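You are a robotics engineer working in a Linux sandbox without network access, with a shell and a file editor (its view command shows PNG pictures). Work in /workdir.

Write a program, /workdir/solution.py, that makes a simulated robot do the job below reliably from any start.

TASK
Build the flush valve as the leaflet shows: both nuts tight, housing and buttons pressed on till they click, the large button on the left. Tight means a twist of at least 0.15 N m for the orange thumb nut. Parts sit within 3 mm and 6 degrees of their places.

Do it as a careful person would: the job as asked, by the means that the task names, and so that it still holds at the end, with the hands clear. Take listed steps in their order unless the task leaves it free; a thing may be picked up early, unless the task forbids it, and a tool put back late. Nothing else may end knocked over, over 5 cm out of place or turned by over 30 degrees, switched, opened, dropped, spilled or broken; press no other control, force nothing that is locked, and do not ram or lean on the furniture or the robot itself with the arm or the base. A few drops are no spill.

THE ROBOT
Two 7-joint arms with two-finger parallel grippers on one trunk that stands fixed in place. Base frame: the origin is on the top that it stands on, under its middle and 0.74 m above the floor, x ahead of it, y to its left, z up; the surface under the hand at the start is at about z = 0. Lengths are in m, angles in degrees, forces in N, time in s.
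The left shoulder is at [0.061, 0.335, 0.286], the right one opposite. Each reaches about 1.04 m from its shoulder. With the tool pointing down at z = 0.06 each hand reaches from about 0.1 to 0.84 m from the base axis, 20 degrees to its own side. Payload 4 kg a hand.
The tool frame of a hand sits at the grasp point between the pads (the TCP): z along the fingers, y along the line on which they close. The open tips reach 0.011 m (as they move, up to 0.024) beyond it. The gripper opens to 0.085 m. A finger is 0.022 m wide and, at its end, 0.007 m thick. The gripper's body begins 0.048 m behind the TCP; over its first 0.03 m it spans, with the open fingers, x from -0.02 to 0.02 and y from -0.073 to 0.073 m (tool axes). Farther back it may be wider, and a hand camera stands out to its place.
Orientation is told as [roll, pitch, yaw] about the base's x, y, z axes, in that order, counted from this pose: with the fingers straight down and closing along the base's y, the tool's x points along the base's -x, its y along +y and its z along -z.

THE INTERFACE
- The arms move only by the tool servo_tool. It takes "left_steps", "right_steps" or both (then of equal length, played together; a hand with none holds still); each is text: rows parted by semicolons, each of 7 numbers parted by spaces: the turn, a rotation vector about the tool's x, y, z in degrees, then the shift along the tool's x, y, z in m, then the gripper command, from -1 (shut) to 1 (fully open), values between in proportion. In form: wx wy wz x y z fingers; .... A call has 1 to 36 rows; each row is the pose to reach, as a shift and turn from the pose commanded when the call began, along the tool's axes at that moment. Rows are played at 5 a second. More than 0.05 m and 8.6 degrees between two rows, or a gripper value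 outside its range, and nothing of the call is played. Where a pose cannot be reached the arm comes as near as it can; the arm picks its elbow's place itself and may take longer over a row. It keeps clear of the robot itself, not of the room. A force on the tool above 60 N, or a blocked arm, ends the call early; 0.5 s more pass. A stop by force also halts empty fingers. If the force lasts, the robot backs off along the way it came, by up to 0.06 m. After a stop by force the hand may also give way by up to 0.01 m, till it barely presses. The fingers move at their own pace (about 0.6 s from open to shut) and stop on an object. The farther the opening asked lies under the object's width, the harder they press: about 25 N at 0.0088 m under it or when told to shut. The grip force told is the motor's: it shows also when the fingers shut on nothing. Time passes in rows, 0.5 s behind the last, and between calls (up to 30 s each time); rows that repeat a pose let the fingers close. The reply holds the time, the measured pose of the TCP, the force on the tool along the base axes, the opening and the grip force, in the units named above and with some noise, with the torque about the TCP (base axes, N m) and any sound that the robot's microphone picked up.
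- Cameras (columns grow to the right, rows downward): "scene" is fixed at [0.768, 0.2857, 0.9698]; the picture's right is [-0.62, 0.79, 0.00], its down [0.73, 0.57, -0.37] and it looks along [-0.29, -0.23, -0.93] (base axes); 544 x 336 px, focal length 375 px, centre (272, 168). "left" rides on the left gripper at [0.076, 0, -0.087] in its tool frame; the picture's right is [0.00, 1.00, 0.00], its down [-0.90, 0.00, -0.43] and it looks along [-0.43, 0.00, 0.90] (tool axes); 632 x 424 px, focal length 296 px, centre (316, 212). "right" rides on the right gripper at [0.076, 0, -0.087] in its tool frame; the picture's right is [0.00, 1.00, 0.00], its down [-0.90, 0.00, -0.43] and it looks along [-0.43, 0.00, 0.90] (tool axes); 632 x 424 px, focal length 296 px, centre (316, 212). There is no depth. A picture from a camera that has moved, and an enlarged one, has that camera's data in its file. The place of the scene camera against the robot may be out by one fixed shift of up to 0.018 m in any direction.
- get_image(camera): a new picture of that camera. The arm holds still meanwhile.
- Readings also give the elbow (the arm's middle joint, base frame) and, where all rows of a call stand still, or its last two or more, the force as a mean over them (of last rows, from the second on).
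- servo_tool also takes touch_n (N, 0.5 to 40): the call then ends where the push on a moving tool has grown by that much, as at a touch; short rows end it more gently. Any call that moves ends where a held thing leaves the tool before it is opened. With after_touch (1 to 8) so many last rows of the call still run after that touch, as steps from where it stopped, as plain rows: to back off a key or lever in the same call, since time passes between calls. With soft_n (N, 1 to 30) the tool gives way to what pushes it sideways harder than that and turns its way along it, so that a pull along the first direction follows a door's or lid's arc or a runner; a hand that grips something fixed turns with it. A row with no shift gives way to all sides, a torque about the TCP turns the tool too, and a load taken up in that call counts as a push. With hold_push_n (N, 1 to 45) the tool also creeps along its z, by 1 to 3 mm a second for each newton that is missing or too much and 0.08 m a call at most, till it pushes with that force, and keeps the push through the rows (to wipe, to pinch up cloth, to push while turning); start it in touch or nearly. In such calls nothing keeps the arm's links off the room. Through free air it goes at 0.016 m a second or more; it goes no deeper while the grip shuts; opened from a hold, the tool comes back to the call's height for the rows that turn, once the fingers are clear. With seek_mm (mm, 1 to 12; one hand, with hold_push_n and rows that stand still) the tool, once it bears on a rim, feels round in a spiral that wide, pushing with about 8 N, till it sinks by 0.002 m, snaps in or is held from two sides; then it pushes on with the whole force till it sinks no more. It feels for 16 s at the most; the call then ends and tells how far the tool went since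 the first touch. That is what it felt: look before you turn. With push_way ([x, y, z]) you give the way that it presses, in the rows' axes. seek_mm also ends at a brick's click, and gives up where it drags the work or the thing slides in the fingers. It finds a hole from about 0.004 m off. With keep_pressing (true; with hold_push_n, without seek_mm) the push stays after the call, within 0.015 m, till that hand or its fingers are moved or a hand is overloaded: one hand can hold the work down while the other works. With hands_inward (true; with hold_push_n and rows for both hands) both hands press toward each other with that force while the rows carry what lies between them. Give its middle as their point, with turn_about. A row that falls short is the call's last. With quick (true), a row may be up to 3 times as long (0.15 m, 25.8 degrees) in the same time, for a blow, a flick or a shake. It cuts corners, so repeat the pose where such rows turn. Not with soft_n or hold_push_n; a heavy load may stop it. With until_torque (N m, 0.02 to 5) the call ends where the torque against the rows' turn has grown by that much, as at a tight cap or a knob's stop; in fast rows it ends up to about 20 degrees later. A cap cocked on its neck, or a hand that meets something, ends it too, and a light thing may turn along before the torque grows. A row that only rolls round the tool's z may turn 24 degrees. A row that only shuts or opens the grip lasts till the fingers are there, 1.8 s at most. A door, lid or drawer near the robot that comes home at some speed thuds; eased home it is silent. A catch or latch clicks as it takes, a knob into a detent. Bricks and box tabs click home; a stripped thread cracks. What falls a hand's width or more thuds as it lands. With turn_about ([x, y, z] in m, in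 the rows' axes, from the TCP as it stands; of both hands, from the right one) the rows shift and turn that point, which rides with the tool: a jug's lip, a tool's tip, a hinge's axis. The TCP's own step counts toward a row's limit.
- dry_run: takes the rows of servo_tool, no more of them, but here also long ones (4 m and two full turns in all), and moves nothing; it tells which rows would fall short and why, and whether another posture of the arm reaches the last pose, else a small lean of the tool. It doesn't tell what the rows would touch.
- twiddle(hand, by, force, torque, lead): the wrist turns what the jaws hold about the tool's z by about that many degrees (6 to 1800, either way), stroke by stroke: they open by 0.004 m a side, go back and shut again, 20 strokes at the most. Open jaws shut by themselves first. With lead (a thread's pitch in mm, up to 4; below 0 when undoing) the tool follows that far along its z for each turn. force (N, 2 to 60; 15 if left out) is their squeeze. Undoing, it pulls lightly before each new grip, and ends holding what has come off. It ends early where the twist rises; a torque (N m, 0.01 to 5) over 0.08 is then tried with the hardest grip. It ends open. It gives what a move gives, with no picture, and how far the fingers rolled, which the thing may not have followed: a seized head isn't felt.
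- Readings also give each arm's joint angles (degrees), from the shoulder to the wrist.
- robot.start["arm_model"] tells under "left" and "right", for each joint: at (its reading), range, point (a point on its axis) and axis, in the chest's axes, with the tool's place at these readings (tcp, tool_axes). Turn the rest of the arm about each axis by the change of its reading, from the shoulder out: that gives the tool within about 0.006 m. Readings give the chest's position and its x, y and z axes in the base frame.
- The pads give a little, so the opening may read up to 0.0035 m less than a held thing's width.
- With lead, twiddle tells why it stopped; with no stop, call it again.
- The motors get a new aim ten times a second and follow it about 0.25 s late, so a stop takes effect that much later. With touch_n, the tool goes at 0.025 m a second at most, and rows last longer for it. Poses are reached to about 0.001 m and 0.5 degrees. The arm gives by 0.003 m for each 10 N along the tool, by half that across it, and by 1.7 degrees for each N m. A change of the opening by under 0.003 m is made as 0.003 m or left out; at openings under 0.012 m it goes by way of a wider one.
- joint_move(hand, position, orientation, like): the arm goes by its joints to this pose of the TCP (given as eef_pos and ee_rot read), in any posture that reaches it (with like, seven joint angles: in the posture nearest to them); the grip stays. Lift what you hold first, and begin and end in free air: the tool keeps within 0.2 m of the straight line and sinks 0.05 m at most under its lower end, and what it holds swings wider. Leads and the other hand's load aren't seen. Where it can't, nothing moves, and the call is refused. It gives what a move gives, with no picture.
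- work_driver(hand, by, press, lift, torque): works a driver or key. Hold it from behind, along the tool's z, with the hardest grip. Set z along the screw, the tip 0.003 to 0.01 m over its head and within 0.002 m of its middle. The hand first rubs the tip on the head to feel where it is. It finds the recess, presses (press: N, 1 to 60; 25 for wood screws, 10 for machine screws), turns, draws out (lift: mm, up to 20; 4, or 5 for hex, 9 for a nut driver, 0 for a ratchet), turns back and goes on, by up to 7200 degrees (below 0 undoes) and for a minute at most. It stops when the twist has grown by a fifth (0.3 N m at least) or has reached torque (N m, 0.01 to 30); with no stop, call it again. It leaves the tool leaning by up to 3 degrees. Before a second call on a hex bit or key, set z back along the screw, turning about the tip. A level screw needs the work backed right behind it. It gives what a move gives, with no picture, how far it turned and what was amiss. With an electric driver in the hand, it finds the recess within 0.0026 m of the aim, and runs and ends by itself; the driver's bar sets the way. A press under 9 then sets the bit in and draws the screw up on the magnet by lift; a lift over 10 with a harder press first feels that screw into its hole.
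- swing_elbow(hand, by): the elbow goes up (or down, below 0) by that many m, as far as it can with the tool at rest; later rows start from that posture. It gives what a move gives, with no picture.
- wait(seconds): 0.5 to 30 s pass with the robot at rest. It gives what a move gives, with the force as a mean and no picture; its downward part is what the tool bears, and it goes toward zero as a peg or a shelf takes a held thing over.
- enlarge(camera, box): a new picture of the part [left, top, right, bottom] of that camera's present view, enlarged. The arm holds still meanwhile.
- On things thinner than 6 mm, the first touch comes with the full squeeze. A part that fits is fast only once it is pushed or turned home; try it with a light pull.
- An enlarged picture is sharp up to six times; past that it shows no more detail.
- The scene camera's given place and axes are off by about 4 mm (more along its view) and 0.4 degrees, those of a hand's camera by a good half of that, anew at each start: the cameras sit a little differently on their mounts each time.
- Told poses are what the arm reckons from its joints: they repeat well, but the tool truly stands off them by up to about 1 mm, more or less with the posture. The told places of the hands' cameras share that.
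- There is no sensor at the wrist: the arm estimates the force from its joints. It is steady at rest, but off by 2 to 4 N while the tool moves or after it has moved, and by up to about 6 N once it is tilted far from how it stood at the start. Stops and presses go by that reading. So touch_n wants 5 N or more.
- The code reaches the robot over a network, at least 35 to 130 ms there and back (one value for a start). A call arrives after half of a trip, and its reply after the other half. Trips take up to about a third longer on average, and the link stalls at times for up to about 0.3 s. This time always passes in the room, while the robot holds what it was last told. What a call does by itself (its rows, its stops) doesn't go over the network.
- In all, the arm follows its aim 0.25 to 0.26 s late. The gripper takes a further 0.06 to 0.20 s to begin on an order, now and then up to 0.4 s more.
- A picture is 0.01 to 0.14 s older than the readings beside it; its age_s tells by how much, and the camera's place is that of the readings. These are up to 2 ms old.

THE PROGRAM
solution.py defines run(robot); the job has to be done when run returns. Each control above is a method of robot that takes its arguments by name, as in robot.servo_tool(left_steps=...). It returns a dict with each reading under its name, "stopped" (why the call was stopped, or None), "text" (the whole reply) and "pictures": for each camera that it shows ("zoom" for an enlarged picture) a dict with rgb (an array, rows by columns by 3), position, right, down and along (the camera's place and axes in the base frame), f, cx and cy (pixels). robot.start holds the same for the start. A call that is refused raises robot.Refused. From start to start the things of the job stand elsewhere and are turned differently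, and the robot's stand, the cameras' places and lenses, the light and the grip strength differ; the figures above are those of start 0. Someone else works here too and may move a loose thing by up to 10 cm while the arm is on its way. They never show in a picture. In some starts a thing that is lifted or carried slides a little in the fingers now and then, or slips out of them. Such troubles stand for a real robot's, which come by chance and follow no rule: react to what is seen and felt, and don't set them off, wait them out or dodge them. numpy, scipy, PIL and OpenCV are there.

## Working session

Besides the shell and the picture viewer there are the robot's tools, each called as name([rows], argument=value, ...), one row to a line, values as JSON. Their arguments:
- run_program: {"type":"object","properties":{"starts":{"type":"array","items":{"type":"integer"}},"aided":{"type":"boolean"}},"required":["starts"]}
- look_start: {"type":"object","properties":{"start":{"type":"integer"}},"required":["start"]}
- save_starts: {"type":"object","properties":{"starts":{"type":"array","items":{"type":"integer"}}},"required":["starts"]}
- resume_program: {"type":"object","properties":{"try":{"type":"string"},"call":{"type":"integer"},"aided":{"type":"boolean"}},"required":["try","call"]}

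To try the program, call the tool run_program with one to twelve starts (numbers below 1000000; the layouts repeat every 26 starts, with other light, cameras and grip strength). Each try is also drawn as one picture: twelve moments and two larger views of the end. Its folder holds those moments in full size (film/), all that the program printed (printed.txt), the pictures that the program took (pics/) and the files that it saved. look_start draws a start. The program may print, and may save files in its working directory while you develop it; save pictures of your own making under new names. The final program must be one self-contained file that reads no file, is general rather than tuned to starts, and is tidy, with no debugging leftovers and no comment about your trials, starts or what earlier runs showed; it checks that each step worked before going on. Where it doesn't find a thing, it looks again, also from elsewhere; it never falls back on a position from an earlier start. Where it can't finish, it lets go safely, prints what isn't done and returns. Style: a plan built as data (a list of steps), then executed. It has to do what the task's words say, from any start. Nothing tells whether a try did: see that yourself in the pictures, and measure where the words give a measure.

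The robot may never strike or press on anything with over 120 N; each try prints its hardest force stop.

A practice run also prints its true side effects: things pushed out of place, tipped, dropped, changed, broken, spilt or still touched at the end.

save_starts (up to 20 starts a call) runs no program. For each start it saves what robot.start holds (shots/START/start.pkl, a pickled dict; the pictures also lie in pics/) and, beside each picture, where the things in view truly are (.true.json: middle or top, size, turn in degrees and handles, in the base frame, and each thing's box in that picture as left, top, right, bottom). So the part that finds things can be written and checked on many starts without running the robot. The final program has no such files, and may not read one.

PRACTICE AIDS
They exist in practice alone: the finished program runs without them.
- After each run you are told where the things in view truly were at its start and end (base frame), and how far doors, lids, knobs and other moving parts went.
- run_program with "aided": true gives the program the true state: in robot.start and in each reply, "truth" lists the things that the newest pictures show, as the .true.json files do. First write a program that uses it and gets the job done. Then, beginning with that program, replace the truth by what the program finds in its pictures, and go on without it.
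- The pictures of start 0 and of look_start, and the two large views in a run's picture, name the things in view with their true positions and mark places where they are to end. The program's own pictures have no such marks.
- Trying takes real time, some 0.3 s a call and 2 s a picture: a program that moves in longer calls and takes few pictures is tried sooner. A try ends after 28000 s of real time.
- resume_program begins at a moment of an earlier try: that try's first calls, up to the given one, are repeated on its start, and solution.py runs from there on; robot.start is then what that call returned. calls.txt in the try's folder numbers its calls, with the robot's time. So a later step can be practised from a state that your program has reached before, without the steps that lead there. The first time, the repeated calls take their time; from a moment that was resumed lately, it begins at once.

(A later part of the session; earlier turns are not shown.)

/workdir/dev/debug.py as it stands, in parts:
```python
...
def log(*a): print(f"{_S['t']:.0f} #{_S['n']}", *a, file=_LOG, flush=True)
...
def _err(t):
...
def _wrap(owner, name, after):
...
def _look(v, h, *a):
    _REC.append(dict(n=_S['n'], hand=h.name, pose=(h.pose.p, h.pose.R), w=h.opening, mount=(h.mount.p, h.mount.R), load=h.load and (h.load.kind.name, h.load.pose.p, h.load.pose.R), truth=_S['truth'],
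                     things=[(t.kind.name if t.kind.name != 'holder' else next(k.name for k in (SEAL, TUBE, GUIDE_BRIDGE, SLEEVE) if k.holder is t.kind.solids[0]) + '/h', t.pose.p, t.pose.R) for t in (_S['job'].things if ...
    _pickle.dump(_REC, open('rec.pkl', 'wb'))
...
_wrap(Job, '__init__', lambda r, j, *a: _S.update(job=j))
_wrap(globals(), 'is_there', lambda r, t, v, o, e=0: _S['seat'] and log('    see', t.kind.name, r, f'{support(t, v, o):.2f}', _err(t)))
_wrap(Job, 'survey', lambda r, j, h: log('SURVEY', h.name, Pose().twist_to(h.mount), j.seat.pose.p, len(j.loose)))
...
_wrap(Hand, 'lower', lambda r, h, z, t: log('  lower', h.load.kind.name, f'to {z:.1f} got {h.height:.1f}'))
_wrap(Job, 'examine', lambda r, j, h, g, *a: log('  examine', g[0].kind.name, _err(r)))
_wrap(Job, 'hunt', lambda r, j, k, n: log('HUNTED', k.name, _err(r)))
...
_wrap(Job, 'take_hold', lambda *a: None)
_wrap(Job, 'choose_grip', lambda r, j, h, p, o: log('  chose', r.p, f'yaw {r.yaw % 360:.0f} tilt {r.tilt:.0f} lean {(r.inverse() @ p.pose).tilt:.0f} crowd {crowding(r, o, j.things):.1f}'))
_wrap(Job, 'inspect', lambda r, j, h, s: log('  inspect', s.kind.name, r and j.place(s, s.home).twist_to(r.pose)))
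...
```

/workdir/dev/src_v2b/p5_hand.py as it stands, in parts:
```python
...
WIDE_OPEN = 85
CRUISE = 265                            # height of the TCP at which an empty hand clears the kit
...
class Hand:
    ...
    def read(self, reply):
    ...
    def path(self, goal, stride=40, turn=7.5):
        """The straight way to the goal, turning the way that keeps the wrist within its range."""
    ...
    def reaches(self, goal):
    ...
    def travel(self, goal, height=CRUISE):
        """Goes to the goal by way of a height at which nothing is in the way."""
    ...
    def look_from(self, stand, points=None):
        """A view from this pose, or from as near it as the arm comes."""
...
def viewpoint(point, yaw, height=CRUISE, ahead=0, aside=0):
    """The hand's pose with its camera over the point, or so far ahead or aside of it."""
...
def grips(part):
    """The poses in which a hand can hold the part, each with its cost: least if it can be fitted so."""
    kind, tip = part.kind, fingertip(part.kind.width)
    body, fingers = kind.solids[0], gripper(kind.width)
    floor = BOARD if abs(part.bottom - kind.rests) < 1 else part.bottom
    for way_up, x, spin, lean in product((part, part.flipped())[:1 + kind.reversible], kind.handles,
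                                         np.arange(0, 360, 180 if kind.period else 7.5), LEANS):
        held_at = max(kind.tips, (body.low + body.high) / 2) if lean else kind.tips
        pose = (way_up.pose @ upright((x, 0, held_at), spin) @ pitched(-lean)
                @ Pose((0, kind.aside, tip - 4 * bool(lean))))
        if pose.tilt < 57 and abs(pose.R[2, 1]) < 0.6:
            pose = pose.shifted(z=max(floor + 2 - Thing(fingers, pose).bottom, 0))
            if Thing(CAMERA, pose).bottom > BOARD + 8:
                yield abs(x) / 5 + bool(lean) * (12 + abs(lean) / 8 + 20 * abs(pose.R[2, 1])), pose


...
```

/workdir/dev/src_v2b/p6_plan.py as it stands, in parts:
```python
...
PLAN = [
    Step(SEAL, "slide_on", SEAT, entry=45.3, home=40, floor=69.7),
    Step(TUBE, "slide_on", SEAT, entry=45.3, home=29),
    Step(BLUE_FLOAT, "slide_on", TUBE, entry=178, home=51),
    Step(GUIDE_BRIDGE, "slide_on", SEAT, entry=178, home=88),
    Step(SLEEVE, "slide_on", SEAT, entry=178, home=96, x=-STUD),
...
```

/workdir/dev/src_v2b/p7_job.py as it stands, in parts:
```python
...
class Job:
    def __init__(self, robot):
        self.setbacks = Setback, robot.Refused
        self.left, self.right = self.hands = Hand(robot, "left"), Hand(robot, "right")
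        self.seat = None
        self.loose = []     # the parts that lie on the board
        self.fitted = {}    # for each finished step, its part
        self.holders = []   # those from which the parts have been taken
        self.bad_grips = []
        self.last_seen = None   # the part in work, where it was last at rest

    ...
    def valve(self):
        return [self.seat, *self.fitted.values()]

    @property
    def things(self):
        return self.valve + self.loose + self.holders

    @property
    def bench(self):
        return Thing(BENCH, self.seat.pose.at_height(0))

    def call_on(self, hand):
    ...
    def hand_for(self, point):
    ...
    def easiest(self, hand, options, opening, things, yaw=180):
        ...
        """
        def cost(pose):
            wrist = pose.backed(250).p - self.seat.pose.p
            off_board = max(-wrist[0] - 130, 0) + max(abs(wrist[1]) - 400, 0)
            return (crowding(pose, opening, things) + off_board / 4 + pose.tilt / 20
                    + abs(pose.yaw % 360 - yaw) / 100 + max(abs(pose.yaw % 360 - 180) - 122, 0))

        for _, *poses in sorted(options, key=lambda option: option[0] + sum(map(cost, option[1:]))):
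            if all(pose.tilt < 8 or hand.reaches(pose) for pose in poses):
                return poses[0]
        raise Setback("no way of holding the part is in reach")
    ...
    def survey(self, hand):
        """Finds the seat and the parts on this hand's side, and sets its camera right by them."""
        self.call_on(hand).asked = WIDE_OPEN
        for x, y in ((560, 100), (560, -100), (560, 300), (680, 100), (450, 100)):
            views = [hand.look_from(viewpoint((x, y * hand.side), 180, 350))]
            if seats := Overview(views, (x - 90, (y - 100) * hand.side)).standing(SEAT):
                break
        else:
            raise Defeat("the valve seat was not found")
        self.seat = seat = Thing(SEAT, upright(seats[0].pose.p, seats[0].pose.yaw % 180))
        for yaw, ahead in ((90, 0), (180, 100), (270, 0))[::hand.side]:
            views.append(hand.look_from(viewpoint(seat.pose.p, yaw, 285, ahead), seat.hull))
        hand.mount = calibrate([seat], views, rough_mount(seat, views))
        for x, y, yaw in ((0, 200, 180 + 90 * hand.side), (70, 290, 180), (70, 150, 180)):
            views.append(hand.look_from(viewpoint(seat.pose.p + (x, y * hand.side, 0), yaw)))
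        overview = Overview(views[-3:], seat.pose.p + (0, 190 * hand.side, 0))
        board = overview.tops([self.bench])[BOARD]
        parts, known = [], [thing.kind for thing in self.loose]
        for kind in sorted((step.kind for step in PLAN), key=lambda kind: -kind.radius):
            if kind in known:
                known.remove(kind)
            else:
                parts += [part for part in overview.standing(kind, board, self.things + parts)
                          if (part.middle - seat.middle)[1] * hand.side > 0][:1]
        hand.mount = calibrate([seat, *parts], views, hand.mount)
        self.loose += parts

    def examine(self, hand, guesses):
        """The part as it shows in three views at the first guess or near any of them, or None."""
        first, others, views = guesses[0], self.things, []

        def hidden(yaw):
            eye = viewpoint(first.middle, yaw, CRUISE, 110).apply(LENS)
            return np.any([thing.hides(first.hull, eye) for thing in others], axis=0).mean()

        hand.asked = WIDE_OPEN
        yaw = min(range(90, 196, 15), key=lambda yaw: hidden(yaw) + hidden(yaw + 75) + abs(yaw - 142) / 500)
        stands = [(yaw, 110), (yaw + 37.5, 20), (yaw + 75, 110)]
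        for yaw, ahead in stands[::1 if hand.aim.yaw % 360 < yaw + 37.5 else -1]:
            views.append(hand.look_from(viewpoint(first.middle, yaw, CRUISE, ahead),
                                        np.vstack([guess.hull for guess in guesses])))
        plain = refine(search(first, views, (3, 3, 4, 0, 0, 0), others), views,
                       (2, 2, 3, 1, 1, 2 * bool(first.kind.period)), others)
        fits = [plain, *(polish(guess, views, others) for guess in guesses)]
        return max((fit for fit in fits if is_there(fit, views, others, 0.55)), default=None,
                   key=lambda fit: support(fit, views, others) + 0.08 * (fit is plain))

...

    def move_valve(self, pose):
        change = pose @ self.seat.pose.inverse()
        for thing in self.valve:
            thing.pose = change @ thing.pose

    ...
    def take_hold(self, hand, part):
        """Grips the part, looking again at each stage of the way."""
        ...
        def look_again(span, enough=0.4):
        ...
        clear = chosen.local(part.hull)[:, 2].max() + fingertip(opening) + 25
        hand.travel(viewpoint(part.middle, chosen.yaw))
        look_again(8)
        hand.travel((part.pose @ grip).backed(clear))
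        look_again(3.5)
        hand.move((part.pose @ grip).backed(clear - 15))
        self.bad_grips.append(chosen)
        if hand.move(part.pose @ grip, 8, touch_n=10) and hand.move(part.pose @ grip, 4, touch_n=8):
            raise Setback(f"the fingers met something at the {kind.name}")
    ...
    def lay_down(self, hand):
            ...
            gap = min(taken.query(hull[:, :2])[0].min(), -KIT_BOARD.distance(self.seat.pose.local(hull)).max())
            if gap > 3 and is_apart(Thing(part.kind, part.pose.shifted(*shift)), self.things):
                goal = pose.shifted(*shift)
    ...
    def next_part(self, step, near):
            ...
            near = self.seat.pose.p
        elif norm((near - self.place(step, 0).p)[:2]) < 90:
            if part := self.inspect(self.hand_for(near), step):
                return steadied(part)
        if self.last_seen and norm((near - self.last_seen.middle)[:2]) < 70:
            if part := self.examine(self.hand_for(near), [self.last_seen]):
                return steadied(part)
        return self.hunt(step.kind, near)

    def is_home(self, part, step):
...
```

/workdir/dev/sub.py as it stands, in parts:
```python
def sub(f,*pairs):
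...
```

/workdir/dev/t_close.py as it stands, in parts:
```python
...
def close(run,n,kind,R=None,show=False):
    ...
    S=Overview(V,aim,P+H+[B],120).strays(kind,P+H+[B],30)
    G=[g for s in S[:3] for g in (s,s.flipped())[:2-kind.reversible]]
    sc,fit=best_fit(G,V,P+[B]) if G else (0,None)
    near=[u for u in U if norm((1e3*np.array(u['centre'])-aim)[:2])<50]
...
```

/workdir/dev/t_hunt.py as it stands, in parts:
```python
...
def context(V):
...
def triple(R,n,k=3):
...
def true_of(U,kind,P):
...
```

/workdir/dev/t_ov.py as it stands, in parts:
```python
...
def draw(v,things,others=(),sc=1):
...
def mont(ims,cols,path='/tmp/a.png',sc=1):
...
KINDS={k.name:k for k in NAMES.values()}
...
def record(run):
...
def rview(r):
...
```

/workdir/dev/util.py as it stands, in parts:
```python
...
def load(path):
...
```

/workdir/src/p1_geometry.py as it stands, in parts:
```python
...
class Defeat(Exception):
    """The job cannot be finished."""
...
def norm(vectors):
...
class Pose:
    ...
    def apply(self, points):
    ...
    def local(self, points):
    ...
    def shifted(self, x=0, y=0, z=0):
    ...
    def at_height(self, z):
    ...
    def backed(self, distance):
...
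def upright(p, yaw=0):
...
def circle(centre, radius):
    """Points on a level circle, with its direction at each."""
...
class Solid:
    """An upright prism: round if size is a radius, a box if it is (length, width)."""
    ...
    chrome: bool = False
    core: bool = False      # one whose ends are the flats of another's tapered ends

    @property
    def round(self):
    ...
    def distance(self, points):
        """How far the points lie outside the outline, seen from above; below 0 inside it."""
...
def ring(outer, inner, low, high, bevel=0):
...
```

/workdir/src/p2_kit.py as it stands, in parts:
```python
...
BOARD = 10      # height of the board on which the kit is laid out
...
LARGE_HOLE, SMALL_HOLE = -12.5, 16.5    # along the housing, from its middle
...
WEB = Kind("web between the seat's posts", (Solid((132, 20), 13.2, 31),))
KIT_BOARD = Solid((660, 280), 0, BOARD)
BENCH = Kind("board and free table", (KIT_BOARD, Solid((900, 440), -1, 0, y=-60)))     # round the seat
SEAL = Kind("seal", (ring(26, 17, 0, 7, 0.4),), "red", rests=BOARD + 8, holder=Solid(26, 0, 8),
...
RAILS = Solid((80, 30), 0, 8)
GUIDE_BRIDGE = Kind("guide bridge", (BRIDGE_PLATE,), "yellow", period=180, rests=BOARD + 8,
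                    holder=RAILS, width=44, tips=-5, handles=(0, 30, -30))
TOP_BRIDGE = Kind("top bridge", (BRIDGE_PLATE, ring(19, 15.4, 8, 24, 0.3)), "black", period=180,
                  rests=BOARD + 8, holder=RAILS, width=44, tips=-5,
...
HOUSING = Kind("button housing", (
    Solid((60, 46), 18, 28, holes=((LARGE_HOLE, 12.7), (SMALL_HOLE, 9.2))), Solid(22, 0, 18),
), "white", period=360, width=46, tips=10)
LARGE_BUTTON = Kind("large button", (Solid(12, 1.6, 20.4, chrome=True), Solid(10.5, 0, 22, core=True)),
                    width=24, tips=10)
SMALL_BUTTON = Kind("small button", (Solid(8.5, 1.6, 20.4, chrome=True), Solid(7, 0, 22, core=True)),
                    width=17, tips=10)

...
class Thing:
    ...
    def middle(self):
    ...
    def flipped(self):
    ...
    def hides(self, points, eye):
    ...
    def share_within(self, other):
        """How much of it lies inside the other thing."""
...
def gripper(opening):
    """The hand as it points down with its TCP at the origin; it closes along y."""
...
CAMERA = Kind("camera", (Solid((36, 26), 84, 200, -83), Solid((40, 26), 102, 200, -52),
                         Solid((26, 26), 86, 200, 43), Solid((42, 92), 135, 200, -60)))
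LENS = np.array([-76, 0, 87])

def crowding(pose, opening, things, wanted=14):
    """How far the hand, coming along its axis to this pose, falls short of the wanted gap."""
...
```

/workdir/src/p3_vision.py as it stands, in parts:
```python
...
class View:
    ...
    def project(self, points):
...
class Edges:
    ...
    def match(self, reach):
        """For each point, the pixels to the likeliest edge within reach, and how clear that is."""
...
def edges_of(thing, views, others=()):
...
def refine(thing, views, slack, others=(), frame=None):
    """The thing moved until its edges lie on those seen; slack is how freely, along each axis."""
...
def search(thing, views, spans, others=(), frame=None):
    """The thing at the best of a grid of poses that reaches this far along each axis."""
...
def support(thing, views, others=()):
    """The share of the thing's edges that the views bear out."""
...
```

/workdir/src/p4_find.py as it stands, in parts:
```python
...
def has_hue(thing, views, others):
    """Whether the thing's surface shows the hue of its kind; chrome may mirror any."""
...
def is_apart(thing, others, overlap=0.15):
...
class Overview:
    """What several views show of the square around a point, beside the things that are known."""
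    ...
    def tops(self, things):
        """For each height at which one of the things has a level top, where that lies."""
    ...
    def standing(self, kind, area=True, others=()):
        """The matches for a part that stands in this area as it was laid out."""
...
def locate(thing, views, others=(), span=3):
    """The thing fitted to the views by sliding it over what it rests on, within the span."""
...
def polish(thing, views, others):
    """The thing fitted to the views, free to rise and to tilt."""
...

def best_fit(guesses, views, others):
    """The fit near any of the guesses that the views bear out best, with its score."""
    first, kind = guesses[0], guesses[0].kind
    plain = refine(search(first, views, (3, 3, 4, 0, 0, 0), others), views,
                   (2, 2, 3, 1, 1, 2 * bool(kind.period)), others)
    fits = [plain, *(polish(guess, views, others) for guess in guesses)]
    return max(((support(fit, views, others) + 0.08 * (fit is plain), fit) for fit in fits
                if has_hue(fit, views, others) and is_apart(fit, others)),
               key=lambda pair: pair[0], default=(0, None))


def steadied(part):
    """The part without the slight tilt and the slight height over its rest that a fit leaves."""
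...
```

View /tmp/a.png

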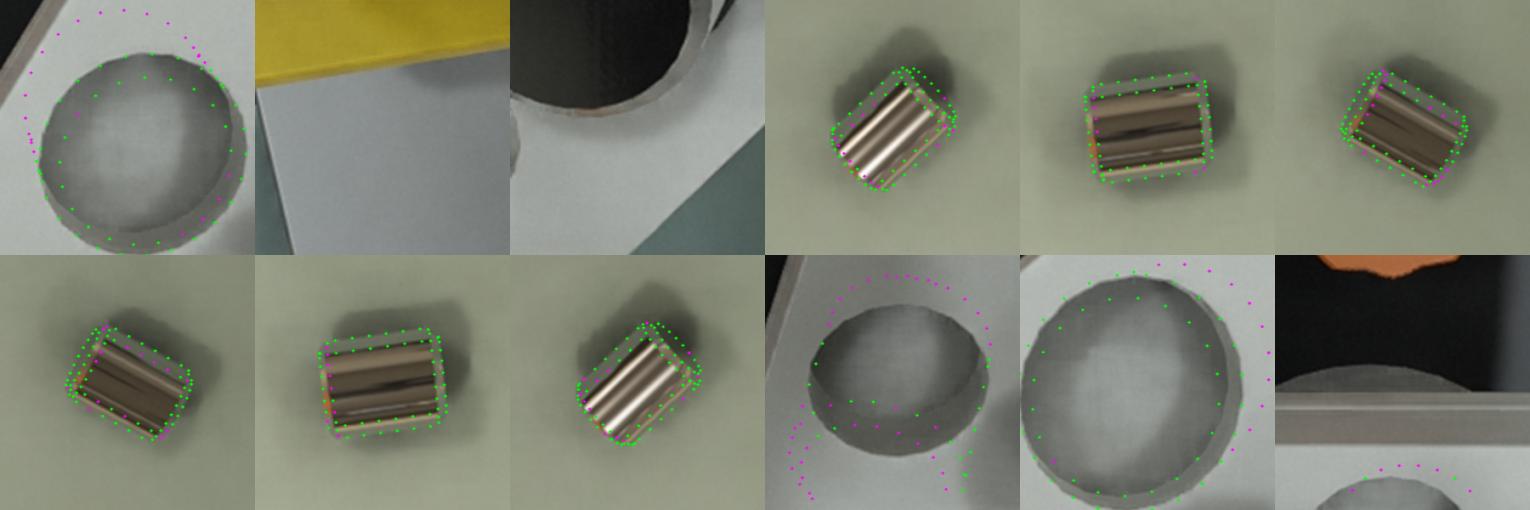

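```bash
cd /workdir; python3 - <<'E'
import json,glob
seen=set()
for f in sorted(glob.glob('shots/*/pics/*scene*.true.json'))[:26]:
    T=json.load(open(f)); T=T if isinstance(T,list) else T.get('things',T)
    print(f.split('/')[1],[(t['name'][:14],t.get('centre'),t.get('size'),t.get('yaw'),t.get('tilt')) for t in T if 'leaf' in t['name'] or 'valve seat' in t['name']])
E
cat > /tmp/t.py <<'E'
exec(open('dev/t_hunt.py').read().rsplit("if __name__",1)[0])
R=record('029_start78'); ns=sorted(R); ims=[]
c=np.array([259,43,9.]); best=[]
for k in ns:
    if k<610: continue
    U=[u for u in R[k]['truth'] if 'small chrome' in u['name']]
    if U and 'zoom' not in R[k]['f']: best.append((k,U[0]['centre']))
print(best)
for k,c in best[:1]+best[-3:]:
    v=rview(R[k]); im=v.raw[...,::-1].copy(); cv2.circle(im,tuple(v.project(1e3*np.array(c)).astype(int)),20,(0,0,255),1); ims.append(im)
mont(ims,2,'/tmp/a.png',1.1)
E
python3 /tmp/t.py
```

```text
0 [('valve leaflet', [0.163, 0.008, 0.133], [0.42, 0.193, 0.265], 92.0, 0), ('valve seat', [0.46, 0.065, 0.099], [0.17, 0.11, 0.178], 90.0, 0)]
1 [('valve seat', [0.46, -0.035, 0.099], [0.17, 0.11, 0.178], 90.0, 0), ('valve leaflet', [0.178, 0.03, 0.133], [0.42, 0.193, 0.265], 86.0, 0)]
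10 [('valve seat', [0.46, 0.015, 0.099], [0.17, 0.11, 0.178], 90.0, 0), ('valve leaflet', [0.171, -0.02, 0.133], [0.42, 0.193, 0.265], 87.0, 0)]
11 [('valve seat', [0.46, -0.035, 0.099], [0.17, 0.11, 0.178], 90.0, 0), ('valve leaflet', [0.196, -0.011, 0.133], [0.42, 0.193, 0.265], 89.0, 0)]
12 [('valve seat', [0.46, -0.035, 0.099], [0.17, 0.11, 0.178], 90.0, 0), ('valve leaflet', [0.185, -0.046, 0.133], [0.42, 0.193, 0.265], 85.0, 0)]
13 [('valve seat', [0.46, -0.035, 0.099], [0.17, 0.11, 0.178], 90.0, 0), ('valve leaflet', [0.188, -0.055, 0.133], [0.42, 0.193, 0.265], 89.0, 0)]
14 [('valve seat', [0.46, -0.035, 0.099], [0.17, 0.11, 0.178], 90.0, 0), ('valve leaflet', [0.179, 0.054, 0.133], [0.42, 0.193, 0.265], 87.0, 0)]
15 [('valve seat', [0.46, -0.035, 0.099], [0.17, 0.11, 0.178], 90.0, 0), ('valve leaflet', [0.197, 0.003, 0.133], [0.42, 0.193, 0.265], 87.0, 0)]
16 [('valve seat', [0.46, 0.065, 0.099], [0.17, 0.11, 0.178], 90.0, 0), ('valve leaflet', [0.18, 0.009, 0.133], [0.42, 0.193, 0.265], 85.0, 0)]
17 [('valve seat', [0.46, -0.035, 0.099], [0.17, 0.11, 0.178], 90.0, 0), ('valve leaflet', [0.179, -0.006, 0.133], [0.42, 0.193, 0.265], 96.0, 0)]
18 [('valve seat', [0.46, -0.035, 0.099], [0.17, 0.11, 0.178], 90.0, 0)]
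19 [('valve seat', [0.46, 0.065, 0.099], [0.17, 0.11, 0.178], 90.0, 0), ('valve leaflet', [0.172, -0.007, 0.133], [0.42, 0.193, 0.265], 93.0, 0)]
2 [('valve seat', [0.46, -0.035, 0.099], [0.17, 0.11, 0.178], 90.0, 0), ('valve leaflet', [0.194, -0.033, 0.133], [0.42, 0.193, 0.265], 88.0, 0)]
20 [('valve seat', [0.46, -0.035, 0.099], [0.17, 0.11, 0.178], 90.0, 0), ('valve leaflet', [0.2, -0.026, 0.133], [0.42, 0.193, 0.265], 92.0, 0)]
21 [('valve seat', [0.46, -0.035, 0.099], [0.17, 0.11, 0.178], 90.0, 0), ('valve leaflet', [0.18, 0.001, 0.133], [0.42, 0.193, 0.265], 92.0, 0)]
22 [('valve seat', [0.46, 0.015, 0.099], [0.17, 0.11, 0.178], 90.0, 0), ('valve leaflet', [0.176, -0.037, 0.133], [0.42, 0.193, 0.265], 92.0, 0)]
23 [('valve leaflet', [0.18, 0.003, 0.133], [0.42, 0.193, 0.265], 91.0, 0), ('valve seat', [0.46, 0.065, 0.099], [0.17, 0.11, 0.178], 90.0, 0)]
24 [('valve seat', [0.46, -0.035, 0.099], [0.17, 0.11, 0.178], 90.0, 0), ('valve leaflet', [0.191, -0.057, 0.133], [0.42, 0.193, 0.265], 92.0, 0)]
25 [('valve leaflet', [0.188, 0.048, 0.133], [0.42, 0.193, 0.265], 94.0, 0), ('valve seat', [0.46, -0.035, 0.099], [0.17, 0.11, 0.178], 90.0, 0)]
3 [('valve seat', [0.46, -0.035, 0.099], [0.17, 0.11, 0.178], 90.0, 0), ('valve leaflet', [0.179, -0.043, 0.133], [0.42, 0.193, 0.265], 95.0, 0)]
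4 [('valve leaflet', [0.167, -0.023, 0.133], [0.42, 0.193, 0.265], 92.0, 0), ('valve seat', [0.46, 0.065, 0.099], [0.17, 0.11, 0.178], 90.0, 0)]
5 [('valve seat', [0.46, -0.035, 0.099], [0.17, 0.11, 0.178], 90.0, 0), ('valve leaflet', [0.178, 0.056, 0.133], [0.42, 0.193, 0.265], 94.0, 0)]
6 [('valve seat', [0.46, -0.035, 0.099], [0.17, 0.11, 0.178], 90.0, 0)]
7 [('valve seat', [0.46, -0.035, 0.099], [0.17, 0.11, 0.178], 90.0, 0), ('valve leaflet', [0.183, 0.013, 0.133], [0.42, 0.193, 0.265], 94.0, 0)]
8 [('valve seat', [0.46, -0.035, 0.099], [0.17, 0.11, 0.178], 90.0, 0), ('valve leaflet', [0.189, -0.071, 0.133], [0.42, 0.193, 0.265], 90.0, 0)]
9 [('valve leaflet', [0.171, 0.038, 0.133], [0.42, 0.193, 0.265], 89.0, 0), ('valve seat', [0.46, 0.065, 0.099], [0.17, 0.11, 0.178], 90.0, 0)]
[(612, [0.27, 0.043, 0.009]), (614, [0.27, 0.043, 0.009]), (616, [0.27, 0.043, 0.009]), (633, [0.27, 0.043, 0.009]), (635, [0.27, 0.043, 0.009]), (637, [0.27, 0.043, 0.009]), (652, [0.27, 0.043, 0.009]), (654, [0.27, 0.043, 0.009]), (656, [0.27, 0.043, 0.009]), (670, [0.27, 0.043, 0.009]), (672, [0.27, 0.043, 0.009]), (674, [0.27, 0.043, 0.009]), (704, [0.27, 0.043, 0.009]), (706, [0.27, 0.043, 0.009]), (708, [0.27, 0.043, 0.009]), (722, [0.27, 0.043, 0.009]), (724, [0.27, 0.043, 0.009]), (726, [0.27, 0.043, 0.009]), (753, [0.27, 0.043, 0.009]), (755, [0.27, 0.043, 0.009]), (757, [0.27, 0.043, 0.009]), (788, [0.27, 0.043, 0.009]), (790, [0.27, 0.043, 0.009]), (792, [0.27, 0.043, 0.009]), (807, [0.27, 0.043, 0.009]), (809, [0.27, 0.043, 0.009]), (811, [0.27, 0.043, 0.009]), (828, [0.27, 0.043, 0.009]), (830, [0.27, 0.043, 0.009]), (832, [0.27, 0.043, 0.009]), (846, [0.27, 0.043, 0.009]), (848, [0.27, 0.043, 0.009]), (850, [0.27, 0.043, 0.009]), (864, [0.27, 0.043, 0.009]), (866, [0.27, 0.043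, 0.009]), (868, [0.27, 0.043, 0.009]), (895, [0.27, 0.043, 0.009]), (897, [0.27, 0.043, 0.009]), (899, [0.27, 0.043, 0.009]), (920, [0.27, 0.043, 0.009]), (922, [0.27, 0.043, 0.009]), (924, [0.27, 0.043, 0.009]), (951, [0.27, 0.043, 0.009]), (953, [0.27, 0.043, 0.009]), (955, [0.27, 0.043, 0.009]), (982, [0.27, 0.043, 0.009]), (984, [0.27, 0.043, 0.009]), (986, [0.27, 0.043, 0.009])]
```

View /tmp/a.png

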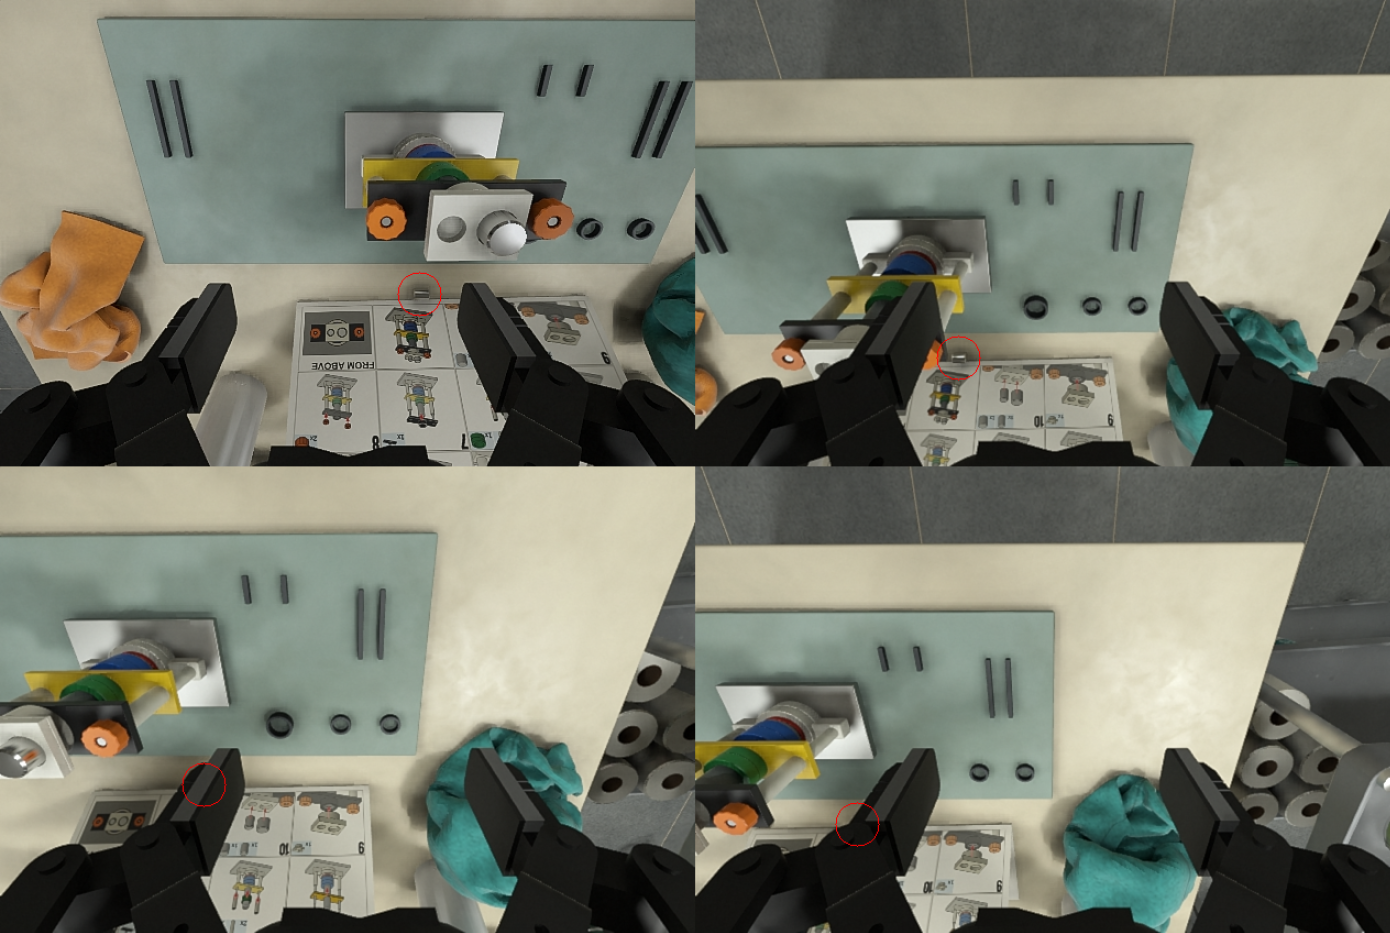

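```bash
cd /workdir; cat > /tmp/e.py <<'E'
import sys,re; sys.path.insert(0,'dev')
from sub import sub
sub('p2',
("Solid((900, 440), -1, 0, y=-60)","Solid((900, 420), -1, 0, y=-20)"),
('''(SMALL_HOLE, 9.2))), Solid(22, 0, 18),
''','''(SMALL_HOLE, 9.2))), ring(22, 19.3, 0, 18),
    Solid((56, 42), 18.3, 21, core=True),
'''),
('''(Solid(12, 1.6, 20.4, chrome=True), Solid(10.5, 0, 22, core=True)),
                    width=24, tips=10)''','''(
    Solid(12, 1.6, 20.4, chrome=True), Solid(10.5, 0, 22, core=True),
), width=24, tips=10)'''),
('''(Solid(8.5, 1.6, 20.4, chrome=True), Solid(7, 0, 22, core=True)),
                    width=17, tips=10)''','''(
    Solid(8.5, 1.6, 20.4, chrome=True), Solid(7, 0, 22, core=True),
), width=17, tips=10)'''),
('''holder=RAILS, width=44, tips=-5,
                  handles=(0, 30, -30))''','''holder=RAILS, width=44, tips=-5, handles=(0, 30, -30))'''))
s=open('src/p2_kit.py').read()
a=s.index('def crowding')
s=s[:a]+'''def gaps(pose, opening, points):
    """Between these points and each piece of the hand, as it comes along its axis to this pose."""
    points = pose.local(points)
    return np.array([np.maximum(solid.distance(points), solid.low - points[:, 2]).min()
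                     for solid in gripper(opening).solids + CAMERA.solids])


'''
open('src/p2_kit.py','w').write(s)
sub('p1',("    core: bool = False      # one whose ends are the flats of another's tapered ends\n","    core: bool = False      # one that lies within another, but for its ends\n"))
s=open('src/p4_find.py').read()
a=s.index('def best_fit'); b=s.index('def steadied')
s=s[:a]+'''def best_fit(guesses, views, others):
    """The fit near any of the guesses that the views bear out best, or None; the first is likeliest."""
    plain = refine(search(guesses[0], views, (3, 3, 4, 0, 0, 0), others), views,
                   (2, 2, 3, 1, 1, 2 * bool(guesses[0].kind.period)), others)
    scores = {fit: support(fit, views, others) + 0.08 * (fit is plain)
              for fit in (plain, *(polish(guess, views, others) for guess in guesses))
              if len(edges_of(fit, views, others)) > 1 and has_hue(fit, views, others) and is_apart(fit, others)}
    return max((fit for fit in scores if scores[fit] > 0.55), key=scores.get, default=None)


'''+s[b:]
open('src/p4_find.py','w').write(s)
sub('p5',
("max(kind.tips, (body.low + body.high) / 2) if lean","max(kind.tips, 0.3 * body.low + 0.7 * body.high) if lean"),
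("tip - 4 * bool(lean)","tip - 10 * bool(lean)"),
("max(floor + 2 - Thing","max(floor + 1.5 - Thing"))
s=open('src/p7_job.py').read()
a=s.index('    def examine('); b=s.index('    def move_valve')
s=s[:a]+'''    def close_views(self, hand, guesses):
        """Three enlarged views of the guesses, from where the first of them is least hidden."""
        first, views = guesses[0], []

        def hidden(yaw):
            eye = viewpoint(first.middle, yaw, CRUISE, 110).apply(LENS)
            return np.any([thing.hides(first.hull, eye) for thing in self.bodies], axis=0).mean()

        hand.asked = WIDE_OPEN
        yaw = min(range(75, 211, 15), key=lambda yaw: hidden(yaw) + hidden(yaw + 75) + abs(yaw - 142) / 500)
        stands = [(yaw, 110), (yaw + 37.5, 20), (yaw + 75, 110)]
        for yaw, ahead in stands[::1 if hand.aim.yaw % 360 < yaw + 37.5 else -1]:
            views.append(hand.look_from(viewpoint(first.middle, yaw, CRUISE, ahead),
                                        np.vstack([guess.hull for guess in guesses])))
        return views

    def examine(self, guess, views=None):
        """The part as it lies in any way near this guess, or None."""
        views = views or self.close_views(self.hand_for(guess.middle), [guess])
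        strays = Overview(views, guess.middle, self.things, 120).strays(guess.kind, self.things, 30)
        return best_fit([*strays[:3], guess], views, self.bodies)

    def inspect(self, hand, step):
        """The step's part as it is seen at its place, on the way there or close by, or None."""
        guesses = [Thing(step.kind, self.place(step, height))
                   for height in np.arange(step.home, step.entry + 8, 13)]
        views = self.close_views(hand, guesses)
        return best_fit(guesses, views, self.bodies) or self.examine(guesses[0], views)

    def hunt(self, kind, near):
        """Looks for a part that is not where it was: first near that place, then all round."""
        places, tried = self.seat.pose.apply(list(product((-240, 0, 240), (-100, 70), [0]))), []
        for place in (near, *sorted(places, key=lambda place: norm(place - near))):
            hand = self.hand_for(place)
            hand.asked = WIDE_OPEN
            views = [hand.look_from(viewpoint(place, yaw, 290, ahead))
                     for yaw, ahead in ((120, 100), (180, 20), (240, 100))]
            overview = Overview(views, place, self.things)
            for bases in [self.bench], self.valve + self.holders:
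                fresh = (guess for guess in overview.strays(kind, bases, 45)
                         if all(norm(guess.middle - point) > 35 for point in tried))
                for guess in islice(fresh, 3):
                    if part := self.examine(guess):
                        return part
                    tried.append(guess.middle)
        raise Defeat(f"the {kind.name} was not found")

'''+s[b:]
open('src/p7_job.py','w').write(s)
sub('p7',
('''        return [self.seat, *self.fitted.values()]

    @property
    def things(self):
        return self.valve + self.loose + self.holders

    @property
    def bench(self):
        return Thing(BENCH, self.seat.pose.at_height(0))
''','''        return [self.seat, Thing(WEB, self.seat.pose), *self.fitted.values()]

    @property
    def bodies(self):
        return [self.bench, *self.valve, *self.loose]

    @property
    def things(self):
        return self.bodies + self.holders
'''),
("        self.seat = None\n","        self.seat = self.bench = None\n"),
('''        def cost(pose):
            wrist = pose.backed(250).p - self.seat.pose.p
            off_board = max(-wrist[0] - 130, 0) + max(abs(wrist[1]) - 400, 0)
            return (crowding(pose, opening, things) + off_board / 4 + pose.tilt / 20
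                    + abs(pose.yaw % 360 - yaw) / 100 + max(abs(pose.yaw % 360 - 180) - 122, 0))

        for _, *poses in sorted(options, key=lambda option: option[0] + sum(map(cost, option[1:]))):
            if all(pose.tilt < 8 or hand.reaches(pose) for pose in poses):
''','''        points = np.vstack([thing.hull for thing in things])

        def cost(pose):
            room, wrist = gaps(pose, opening, points), pose.backed(250).p - self.seat.pose.p
            crowding = (np.maximum(14 - room, 0) ** 3).sum() ** (1 / 3) + 8 * max(1 - room.min(), 0)
            off_board = max(-wrist[0] - 130, 0) + max(abs(wrist[1]) - 400, 0)
            return (crowding + off_board / 4 + pose.tilt / 20
                    + abs(pose.yaw % 360 - yaw) / 100 + max(abs(pose.yaw % 360 - 180) - 122, 0))

        def is_feasible(pose):
            way_down = (pose.backed(35 + pose.tilt / 2).shifted(z=rise) for rise in range(0, 200, 25))
            return (all(gaps(over, opening, points).min() > 1 for over in way_down)
                    and (pose.tilt < 8 or hand.reaches(pose)))

        for _, *poses in sorted(options, key=lambda option: option[0] + sum(map(cost, option[1:]))):
            if all(map(is_feasible, poses)):
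'''),
('''        for yaw, ahead in ((90, 0), (180, 100), (270, 0))''','''        self.bench = Thing(BENCH, seat.pose.at_height(0))
        for yaw, ahead in ((90, 0), (180, 100), (270, 0))'''),
('''        hand.travel(viewpoint(part.middle, chosen.yaw))
        look_again(8)
''','''        hand.travel(viewpoint(part.middle, chosen.yaw))
        look_again(8)
        self.bad_grips.append(chosen)
'''),
('''        self.bad_grips.append(chosen)
        if hand.move''','''        if hand.move'''),
('''is_apart(Thing(part.kind, part.pose.shifted(*shift)), self.things)''','''is_apart(Thing(part.kind, part.pose.shifted(*shift)), self.things, 0.01)'''),
('''        elif norm((near - self.place(step, 0).p)[:2]) < 90:
            if part := self.inspect(self.hand_for(near), step):
                return steadied(part)
        if self.last_seen and norm((near - self.last_seen.middle)[:2]) < 70:
            if part := self.examine(self.hand_for(near), [self.last_seen]):
                return steadied(part)
        return self.hunt(step.kind, near)
''','''        part = norm((near - self.place(step, 0).p)[:2]) < 90 and self.inspect(self.hand_for(near), step)
        if not part and self.last_seen and norm((near - self.last_seen.middle)[:2]) < 70:
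            part = self.examine(self.last_seen)
        return steadied(part or self.hunt(step.kind, near))
'''))
E
python3 /tmp/e.py; python3 - <<'E'
import sys; sys.path.insert(0,'/workdir/dev')
from sub import sub
sub('/workdir/dev/debug.py',
("_wrap(Job, 'examine', lambda r, j, h, g, *a: log('  examine', g[0].kind.name, _err(r)))","_wrap(Job, 'examine', lambda r, j, g, *a: log('  examine', g.kind.name, _err(r), 'for', g.middle))\n_wrap(globals(), 'best_fit', lambda r, g, v, o: log('    best', g[0].kind.name, r and f'{support(r, v, o):.2f}'))"),
("crowd {crowding(r, o, j.things):.1f}","gap {gaps(r, o, np.vstack([t.hull for t in j.things])).min():.1f}"),
("for t in (_S['job'].things if _S['job'].seat else [])]","for t in (_S['job'].things[1:] if _S['job'].seat else [])]"),
("_wrap(globals(), 'is_there', lambda r, t, v, o, e=0: _S['seat'] and log(","_wrap(globals(), 'is_there', lambda r, t, v, o, e=0: (e > .3 or r and support(t, v, o) > .4) and log("))
sub('/workdir/dev/t_close.py',
("""    G=[g for s in S[:3] for g in (s,s.flipped())[:2-kind.reversible]]
    sc,fit=best_fit(G,V,P+[B]) if G else (0,None)""","""    fit=best_fit(S[:3],V,P+[B]) if S else None; sc=support(fit,V,P) if fit else 0"""))
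E
sh dev/build.sh
```

```text
1478 solution.py
```

```bash
cd /workdir; cat > dev/t_surv.py <<'E'
exec(open('dev/t_hunt.py').read().rsplit("if __name__",1)[0])
for f in ('p5_hand','p6_plan'): exec(open(f'src/{f}.py').read())
for run in sys.argv[1:]:
    R=record(run); ns=sorted(R); loose=[]; out=[]; t0=time.time()
    for h,side in ((0,1),(1,-1)):
        V,U=triple(R,ns[7*h+6]); seat=V[0].things[0]; B=Thing(BENCH,seat.pose.at_height(0))
        O=Overview(V,seat.pose.p+(0,190*side,0)); board=O.tops([B])[BOARD]
        parts,known=[],[t.kind for t in loose]
        for kind in sorted((s.kind for s in PLAN),key=lambda k:-k.radius):
            if kind in known: known.remove(kind); continue
            others=[B,seat,Thing(WEB,seat.pose)]+loose+parts
            S=[p for p in O.standing(kind,board,others) if (p.middle-seat.middle)[1]*side>0]
            parts+=S[:1]
            if S:
                d=min([norm(S[0].middle-1e3*np.array(u['centre'])) for u in true_of(U,kind,[])],default=999)
                sc=support(S[0],V,others); far=[support(s,V,others) for s in S if norm(s.middle-S[0].middle)>10]
                if d>4 or 'button' in kind.name[-6:]: out.append(f'{kind.name} {sc:.2f}/{max(far,default=0):.2f}'+(f' ERR {d:.0f} {S[0].middle.round()}' if d>4 else ''))
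        loose+=parts
    print(run,len(loose),f'{time.time()-t0:.0f}s',out,flush=True)
E
cat > dev/t_ins.py <<'E'
exec(open('dev/t_hunt.py').read().rsplit("if __name__",1)[0])
for f in ('p5_hand','p6_plan','p7_job'): exec(open(f'src/{f}.py').read())
for run in sys.argv[1:]:
    R=record(run); L=open(f'runs/{run}/log.txt').read().split('\n'); out=[]; k=0
    for i,l in enumerate(L):
        m=re.match(r'\d+ #(\d+)   inspect ([a-z ]+) ',l)
        if not m: continue
        V,U=triple(R,int(m[1])); P,H,B=context(V); kind=KINDS[m[2].strip()]
        j=Job.__new__(Job); j.seat=P[0]; F=[t for t in P[1:] if t.kind is not WEB and norm((t.pose.p-P[0].pose.p)[:2])<60 and t.pose.p[2]>30]
        j.fitted=dict(zip(PLAN,F)); st=PLAN[len(F)]
        if st.kind is not kind: print('skip',kind.name); continue
        G=[Thing(st.kind,j.place(st,h)) for h in np.arange(st.home,st.entry+8,13)][:2]
        f=best_fit(G,V,P+[B])
        out.append(kind.name[:3]+kind.name[-3:]+('' if 'DONE' in L[i+1] else '(x)')+(f' {support(f,V,P):.2f} {max(max(f.share_within(o),o.share_within(f)) for o in P):.2f}'+'!'*(not j.is_home(f,st)) if f else ' NONE'))
    print(run[-2:],' | '.join(out),flush=True)
E
export OMP_NUM_THREADS=1; (timeout 570 python3 dev/t_surv.py 029_start{76..85} 028_start{64..69} > /tmp/h1.txt 2>&1 & timeout 570 python3 dev/t_ins.py 028_start{64..68} 029_start81 029_start83 > /tmp/h2.txt 2>&1; wait); cat /tmp/h1.txt /tmp/h2.txt
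```

```text
029_start76 13 20s ['large button 0.52/0.29', 'small button 0.71/0.51 ERR 161 [362.  90.  21.]']
029_start77 13 18s ['large button 0.55/0.29', 'small button 0.55/0.00']
029_start78 13 19s ['large button 0.59/0.00', 'small button 0.55/0.00']
029_start79 13 17s ['large button 0.52/0.30', 'small button 0.54/0.00']
029_start80 13 20s ['large button 0.51/0.00', 'small button 0.42/0.00']
029_start81 13 18s ['large button 0.54/0.28', 'small button 0.48/0.00']
029_start82 13 16s ['large button 0.57/0.27', 'small button 0.51/0.00']
029_start83 13 16s ['large button 0.59/0.00', 'small button 0.49/0.00']
029_start84 13 19s ['large button 0.49/0.30', 'small button 0.51/0.00']
029_start85 13 14s ['large button 0.55/0.00', 'small button 0.52/0.00']
028_start64 13 15s ['large button 0.52/0.00', 'small button 0.35/0.00']
028_start65 13 17s ['large button 0.52/0.31', 'small button 0.70/0.54 ERR 160 [361.  92.  21.]']
028_start66 13 19s ['large button 0.57/0.29', 'small button 0.52/0.00']
028_start67 13 16s ['large button 0.49/0.30', 'small button 0.46/0.00']
028_start68 13 13s ['large button 0.56/0.00', 'small button 0.50/0.00']
028_start69 13 17s ['large button 0.53/0.00', 'small button 0.52/0.00']
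64 seaeal 0.64 0.00 | oveube 0.66 0.13 | laroat 0.67 0.00 | guidge 0.66 0.00 | spaeve 0.63 0.00 | spaeve 0.59 0.00 | smaoat NONE | topdge 0.56 0.00 | thunut 0.58 0.00 | thunut 0.56 0.00 | buting 0.64 0.00 | larton 0.57 0.00 | smaton 0.58 0.00
65 seaeal 0.66 0.00 | oveube 0.63 0.13 | laroat 0.71 0.00 | guidge 0.63 0.00 | spaeve 0.60 0.00 | spaeve 0.59 0.00 | smaoat NONE | topdge 0.58 0.00 | thunut(x) NONE | thunut 0.60 0.00 | thunut 0.58 0.00 | buting 0.67 0.00 | larton 0.64 0.00 | smaton 0.63 0.00
66 seaeal 0.64 0.00 | oveube 0.63 0.13 | laroat 0.67 0.00 | guidge 0.56 0.00 | spaeve 0.59 0.00 | spaeve 0.61 0.00 | smaoat NONE | topdge 0.59 0.00 | thunut 0.57 0.00 | thunut 0.58 0.00 | buting 0.67 0.00 | larton 0.65 0.00 | smaton 0.63 0.00
67 seaeal 0.70 0.00 | oveube 0.61 0.13 | laroat 0.68 0.00 | guidge 0.63 0.00 | spaeve 0.60 0.00 | spaeve 0.61 0.00 | smaoat 0.65 0.00 | topdge 0.56 0.00 | thunut 0.57 0.00 | thunut 0.58 0.00 | buting(x) 0.68 0.00 | buting 0.91 0.00 | larton 0.64 0.00 | smaton 0.61 0.00
68 seaeal 0.69 0.00 | oveube 0.65 0.13 | laroat 0.68 0.00 | guidge 0.61 0.00 | spaeve 0.62 0.00 | spaeve 0.62 0.00 | smaoat NONE | topdge 0.52 0.00 | thunut 0.59 0.00 | thunut 0.57 0.00 | buting 0.67 0.00 | larton 0.64 0.00 | smaton 0.59 0.00
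81 seaeal 0.92 0.00 | oveube 0.81 0.13 | laroat 0.88 0.00 | guidge 0.86 0.00 | spaeve 0.84 0.00 | spaeve 0.84 0.00 | smaoat 0.91 0.00 | topdge 0.85 0.00 | thunut 0.81 0.00 | thunut 0.82 0.00 | buting 0.90 0.00 | larton 0.87 0.00 | smaton(x) NONE | smaton(x) NONE | smaton(x) NONE | smaton(x) NONE | smaton(x) NONE | smaton(x) NONE | smaton(x) NONE
83 seaeal(x) NONE | seaeal(x) 0.87 0.00! | seaeal(x) 0.81 0.00! | seaeal 0.83 0.00 | oveube 0.72 0.13 | laroat 0.78 0.00 | guidge 0.77 0.00 | spaeve 0.80 0.00 | spaeve 0.81 0.00 | smaoat 0.89 0.00 | topdge 0.84 0.00 | thunut(x) NONE | thunut 0.78 0.00 | thunut 0.81 0.00 | buting 0.92 0.00 | larton 0.87 0.00 | smaton(x) NONE | smaton(x) NONE | smaton(x) NONE | smaton(x) NONE | smaton(x) NONE | smaton(x) NONE | smaton(x) NONE | smaton(x) NONE | smaton(x) NONE
```

```bash
cd /workdir; cat > /tmp/t.py <<'E'
exec(open('dev/t_hunt.py').read().rsplit("if __name__",1)[0])
R=record('029_start76'); ns=sorted(R); V,U=triple(R,ns[6]); T=rview(R[ns[8]]).things
H=[t for t in T if t.kind is HOUSING][0]; print(H.pose.p,H.pose.yaw)
b=locate(Thing(SMALL_BUTTON,upright((362,90,10))),V,[H]); print(b.middle,support(b,V,[H]),b.share_within(H),[e.count for e in edges_of(b,V,[H])],[e.count for e in edges_of(b,V,[])])
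ims=[]
for v in V:
    im=draw(v,[b],[H],6); q=(v.project(H.middle)*6).astype(int); im=np.pad(im,((250,250),(250,250),(0,0))); ims.append(im[q[1]:q[1]+500,q[0]:q[0]+500])
mont(ims,3)
E
python3 /tmp/t.py
```

```text
[380.23 114.92  10.  ] 89.68376321703515
[362.61  90.16  21.  ] 0.6436183502207536 0.16666666666666666 [11, 19] [72, 71, 72]
```

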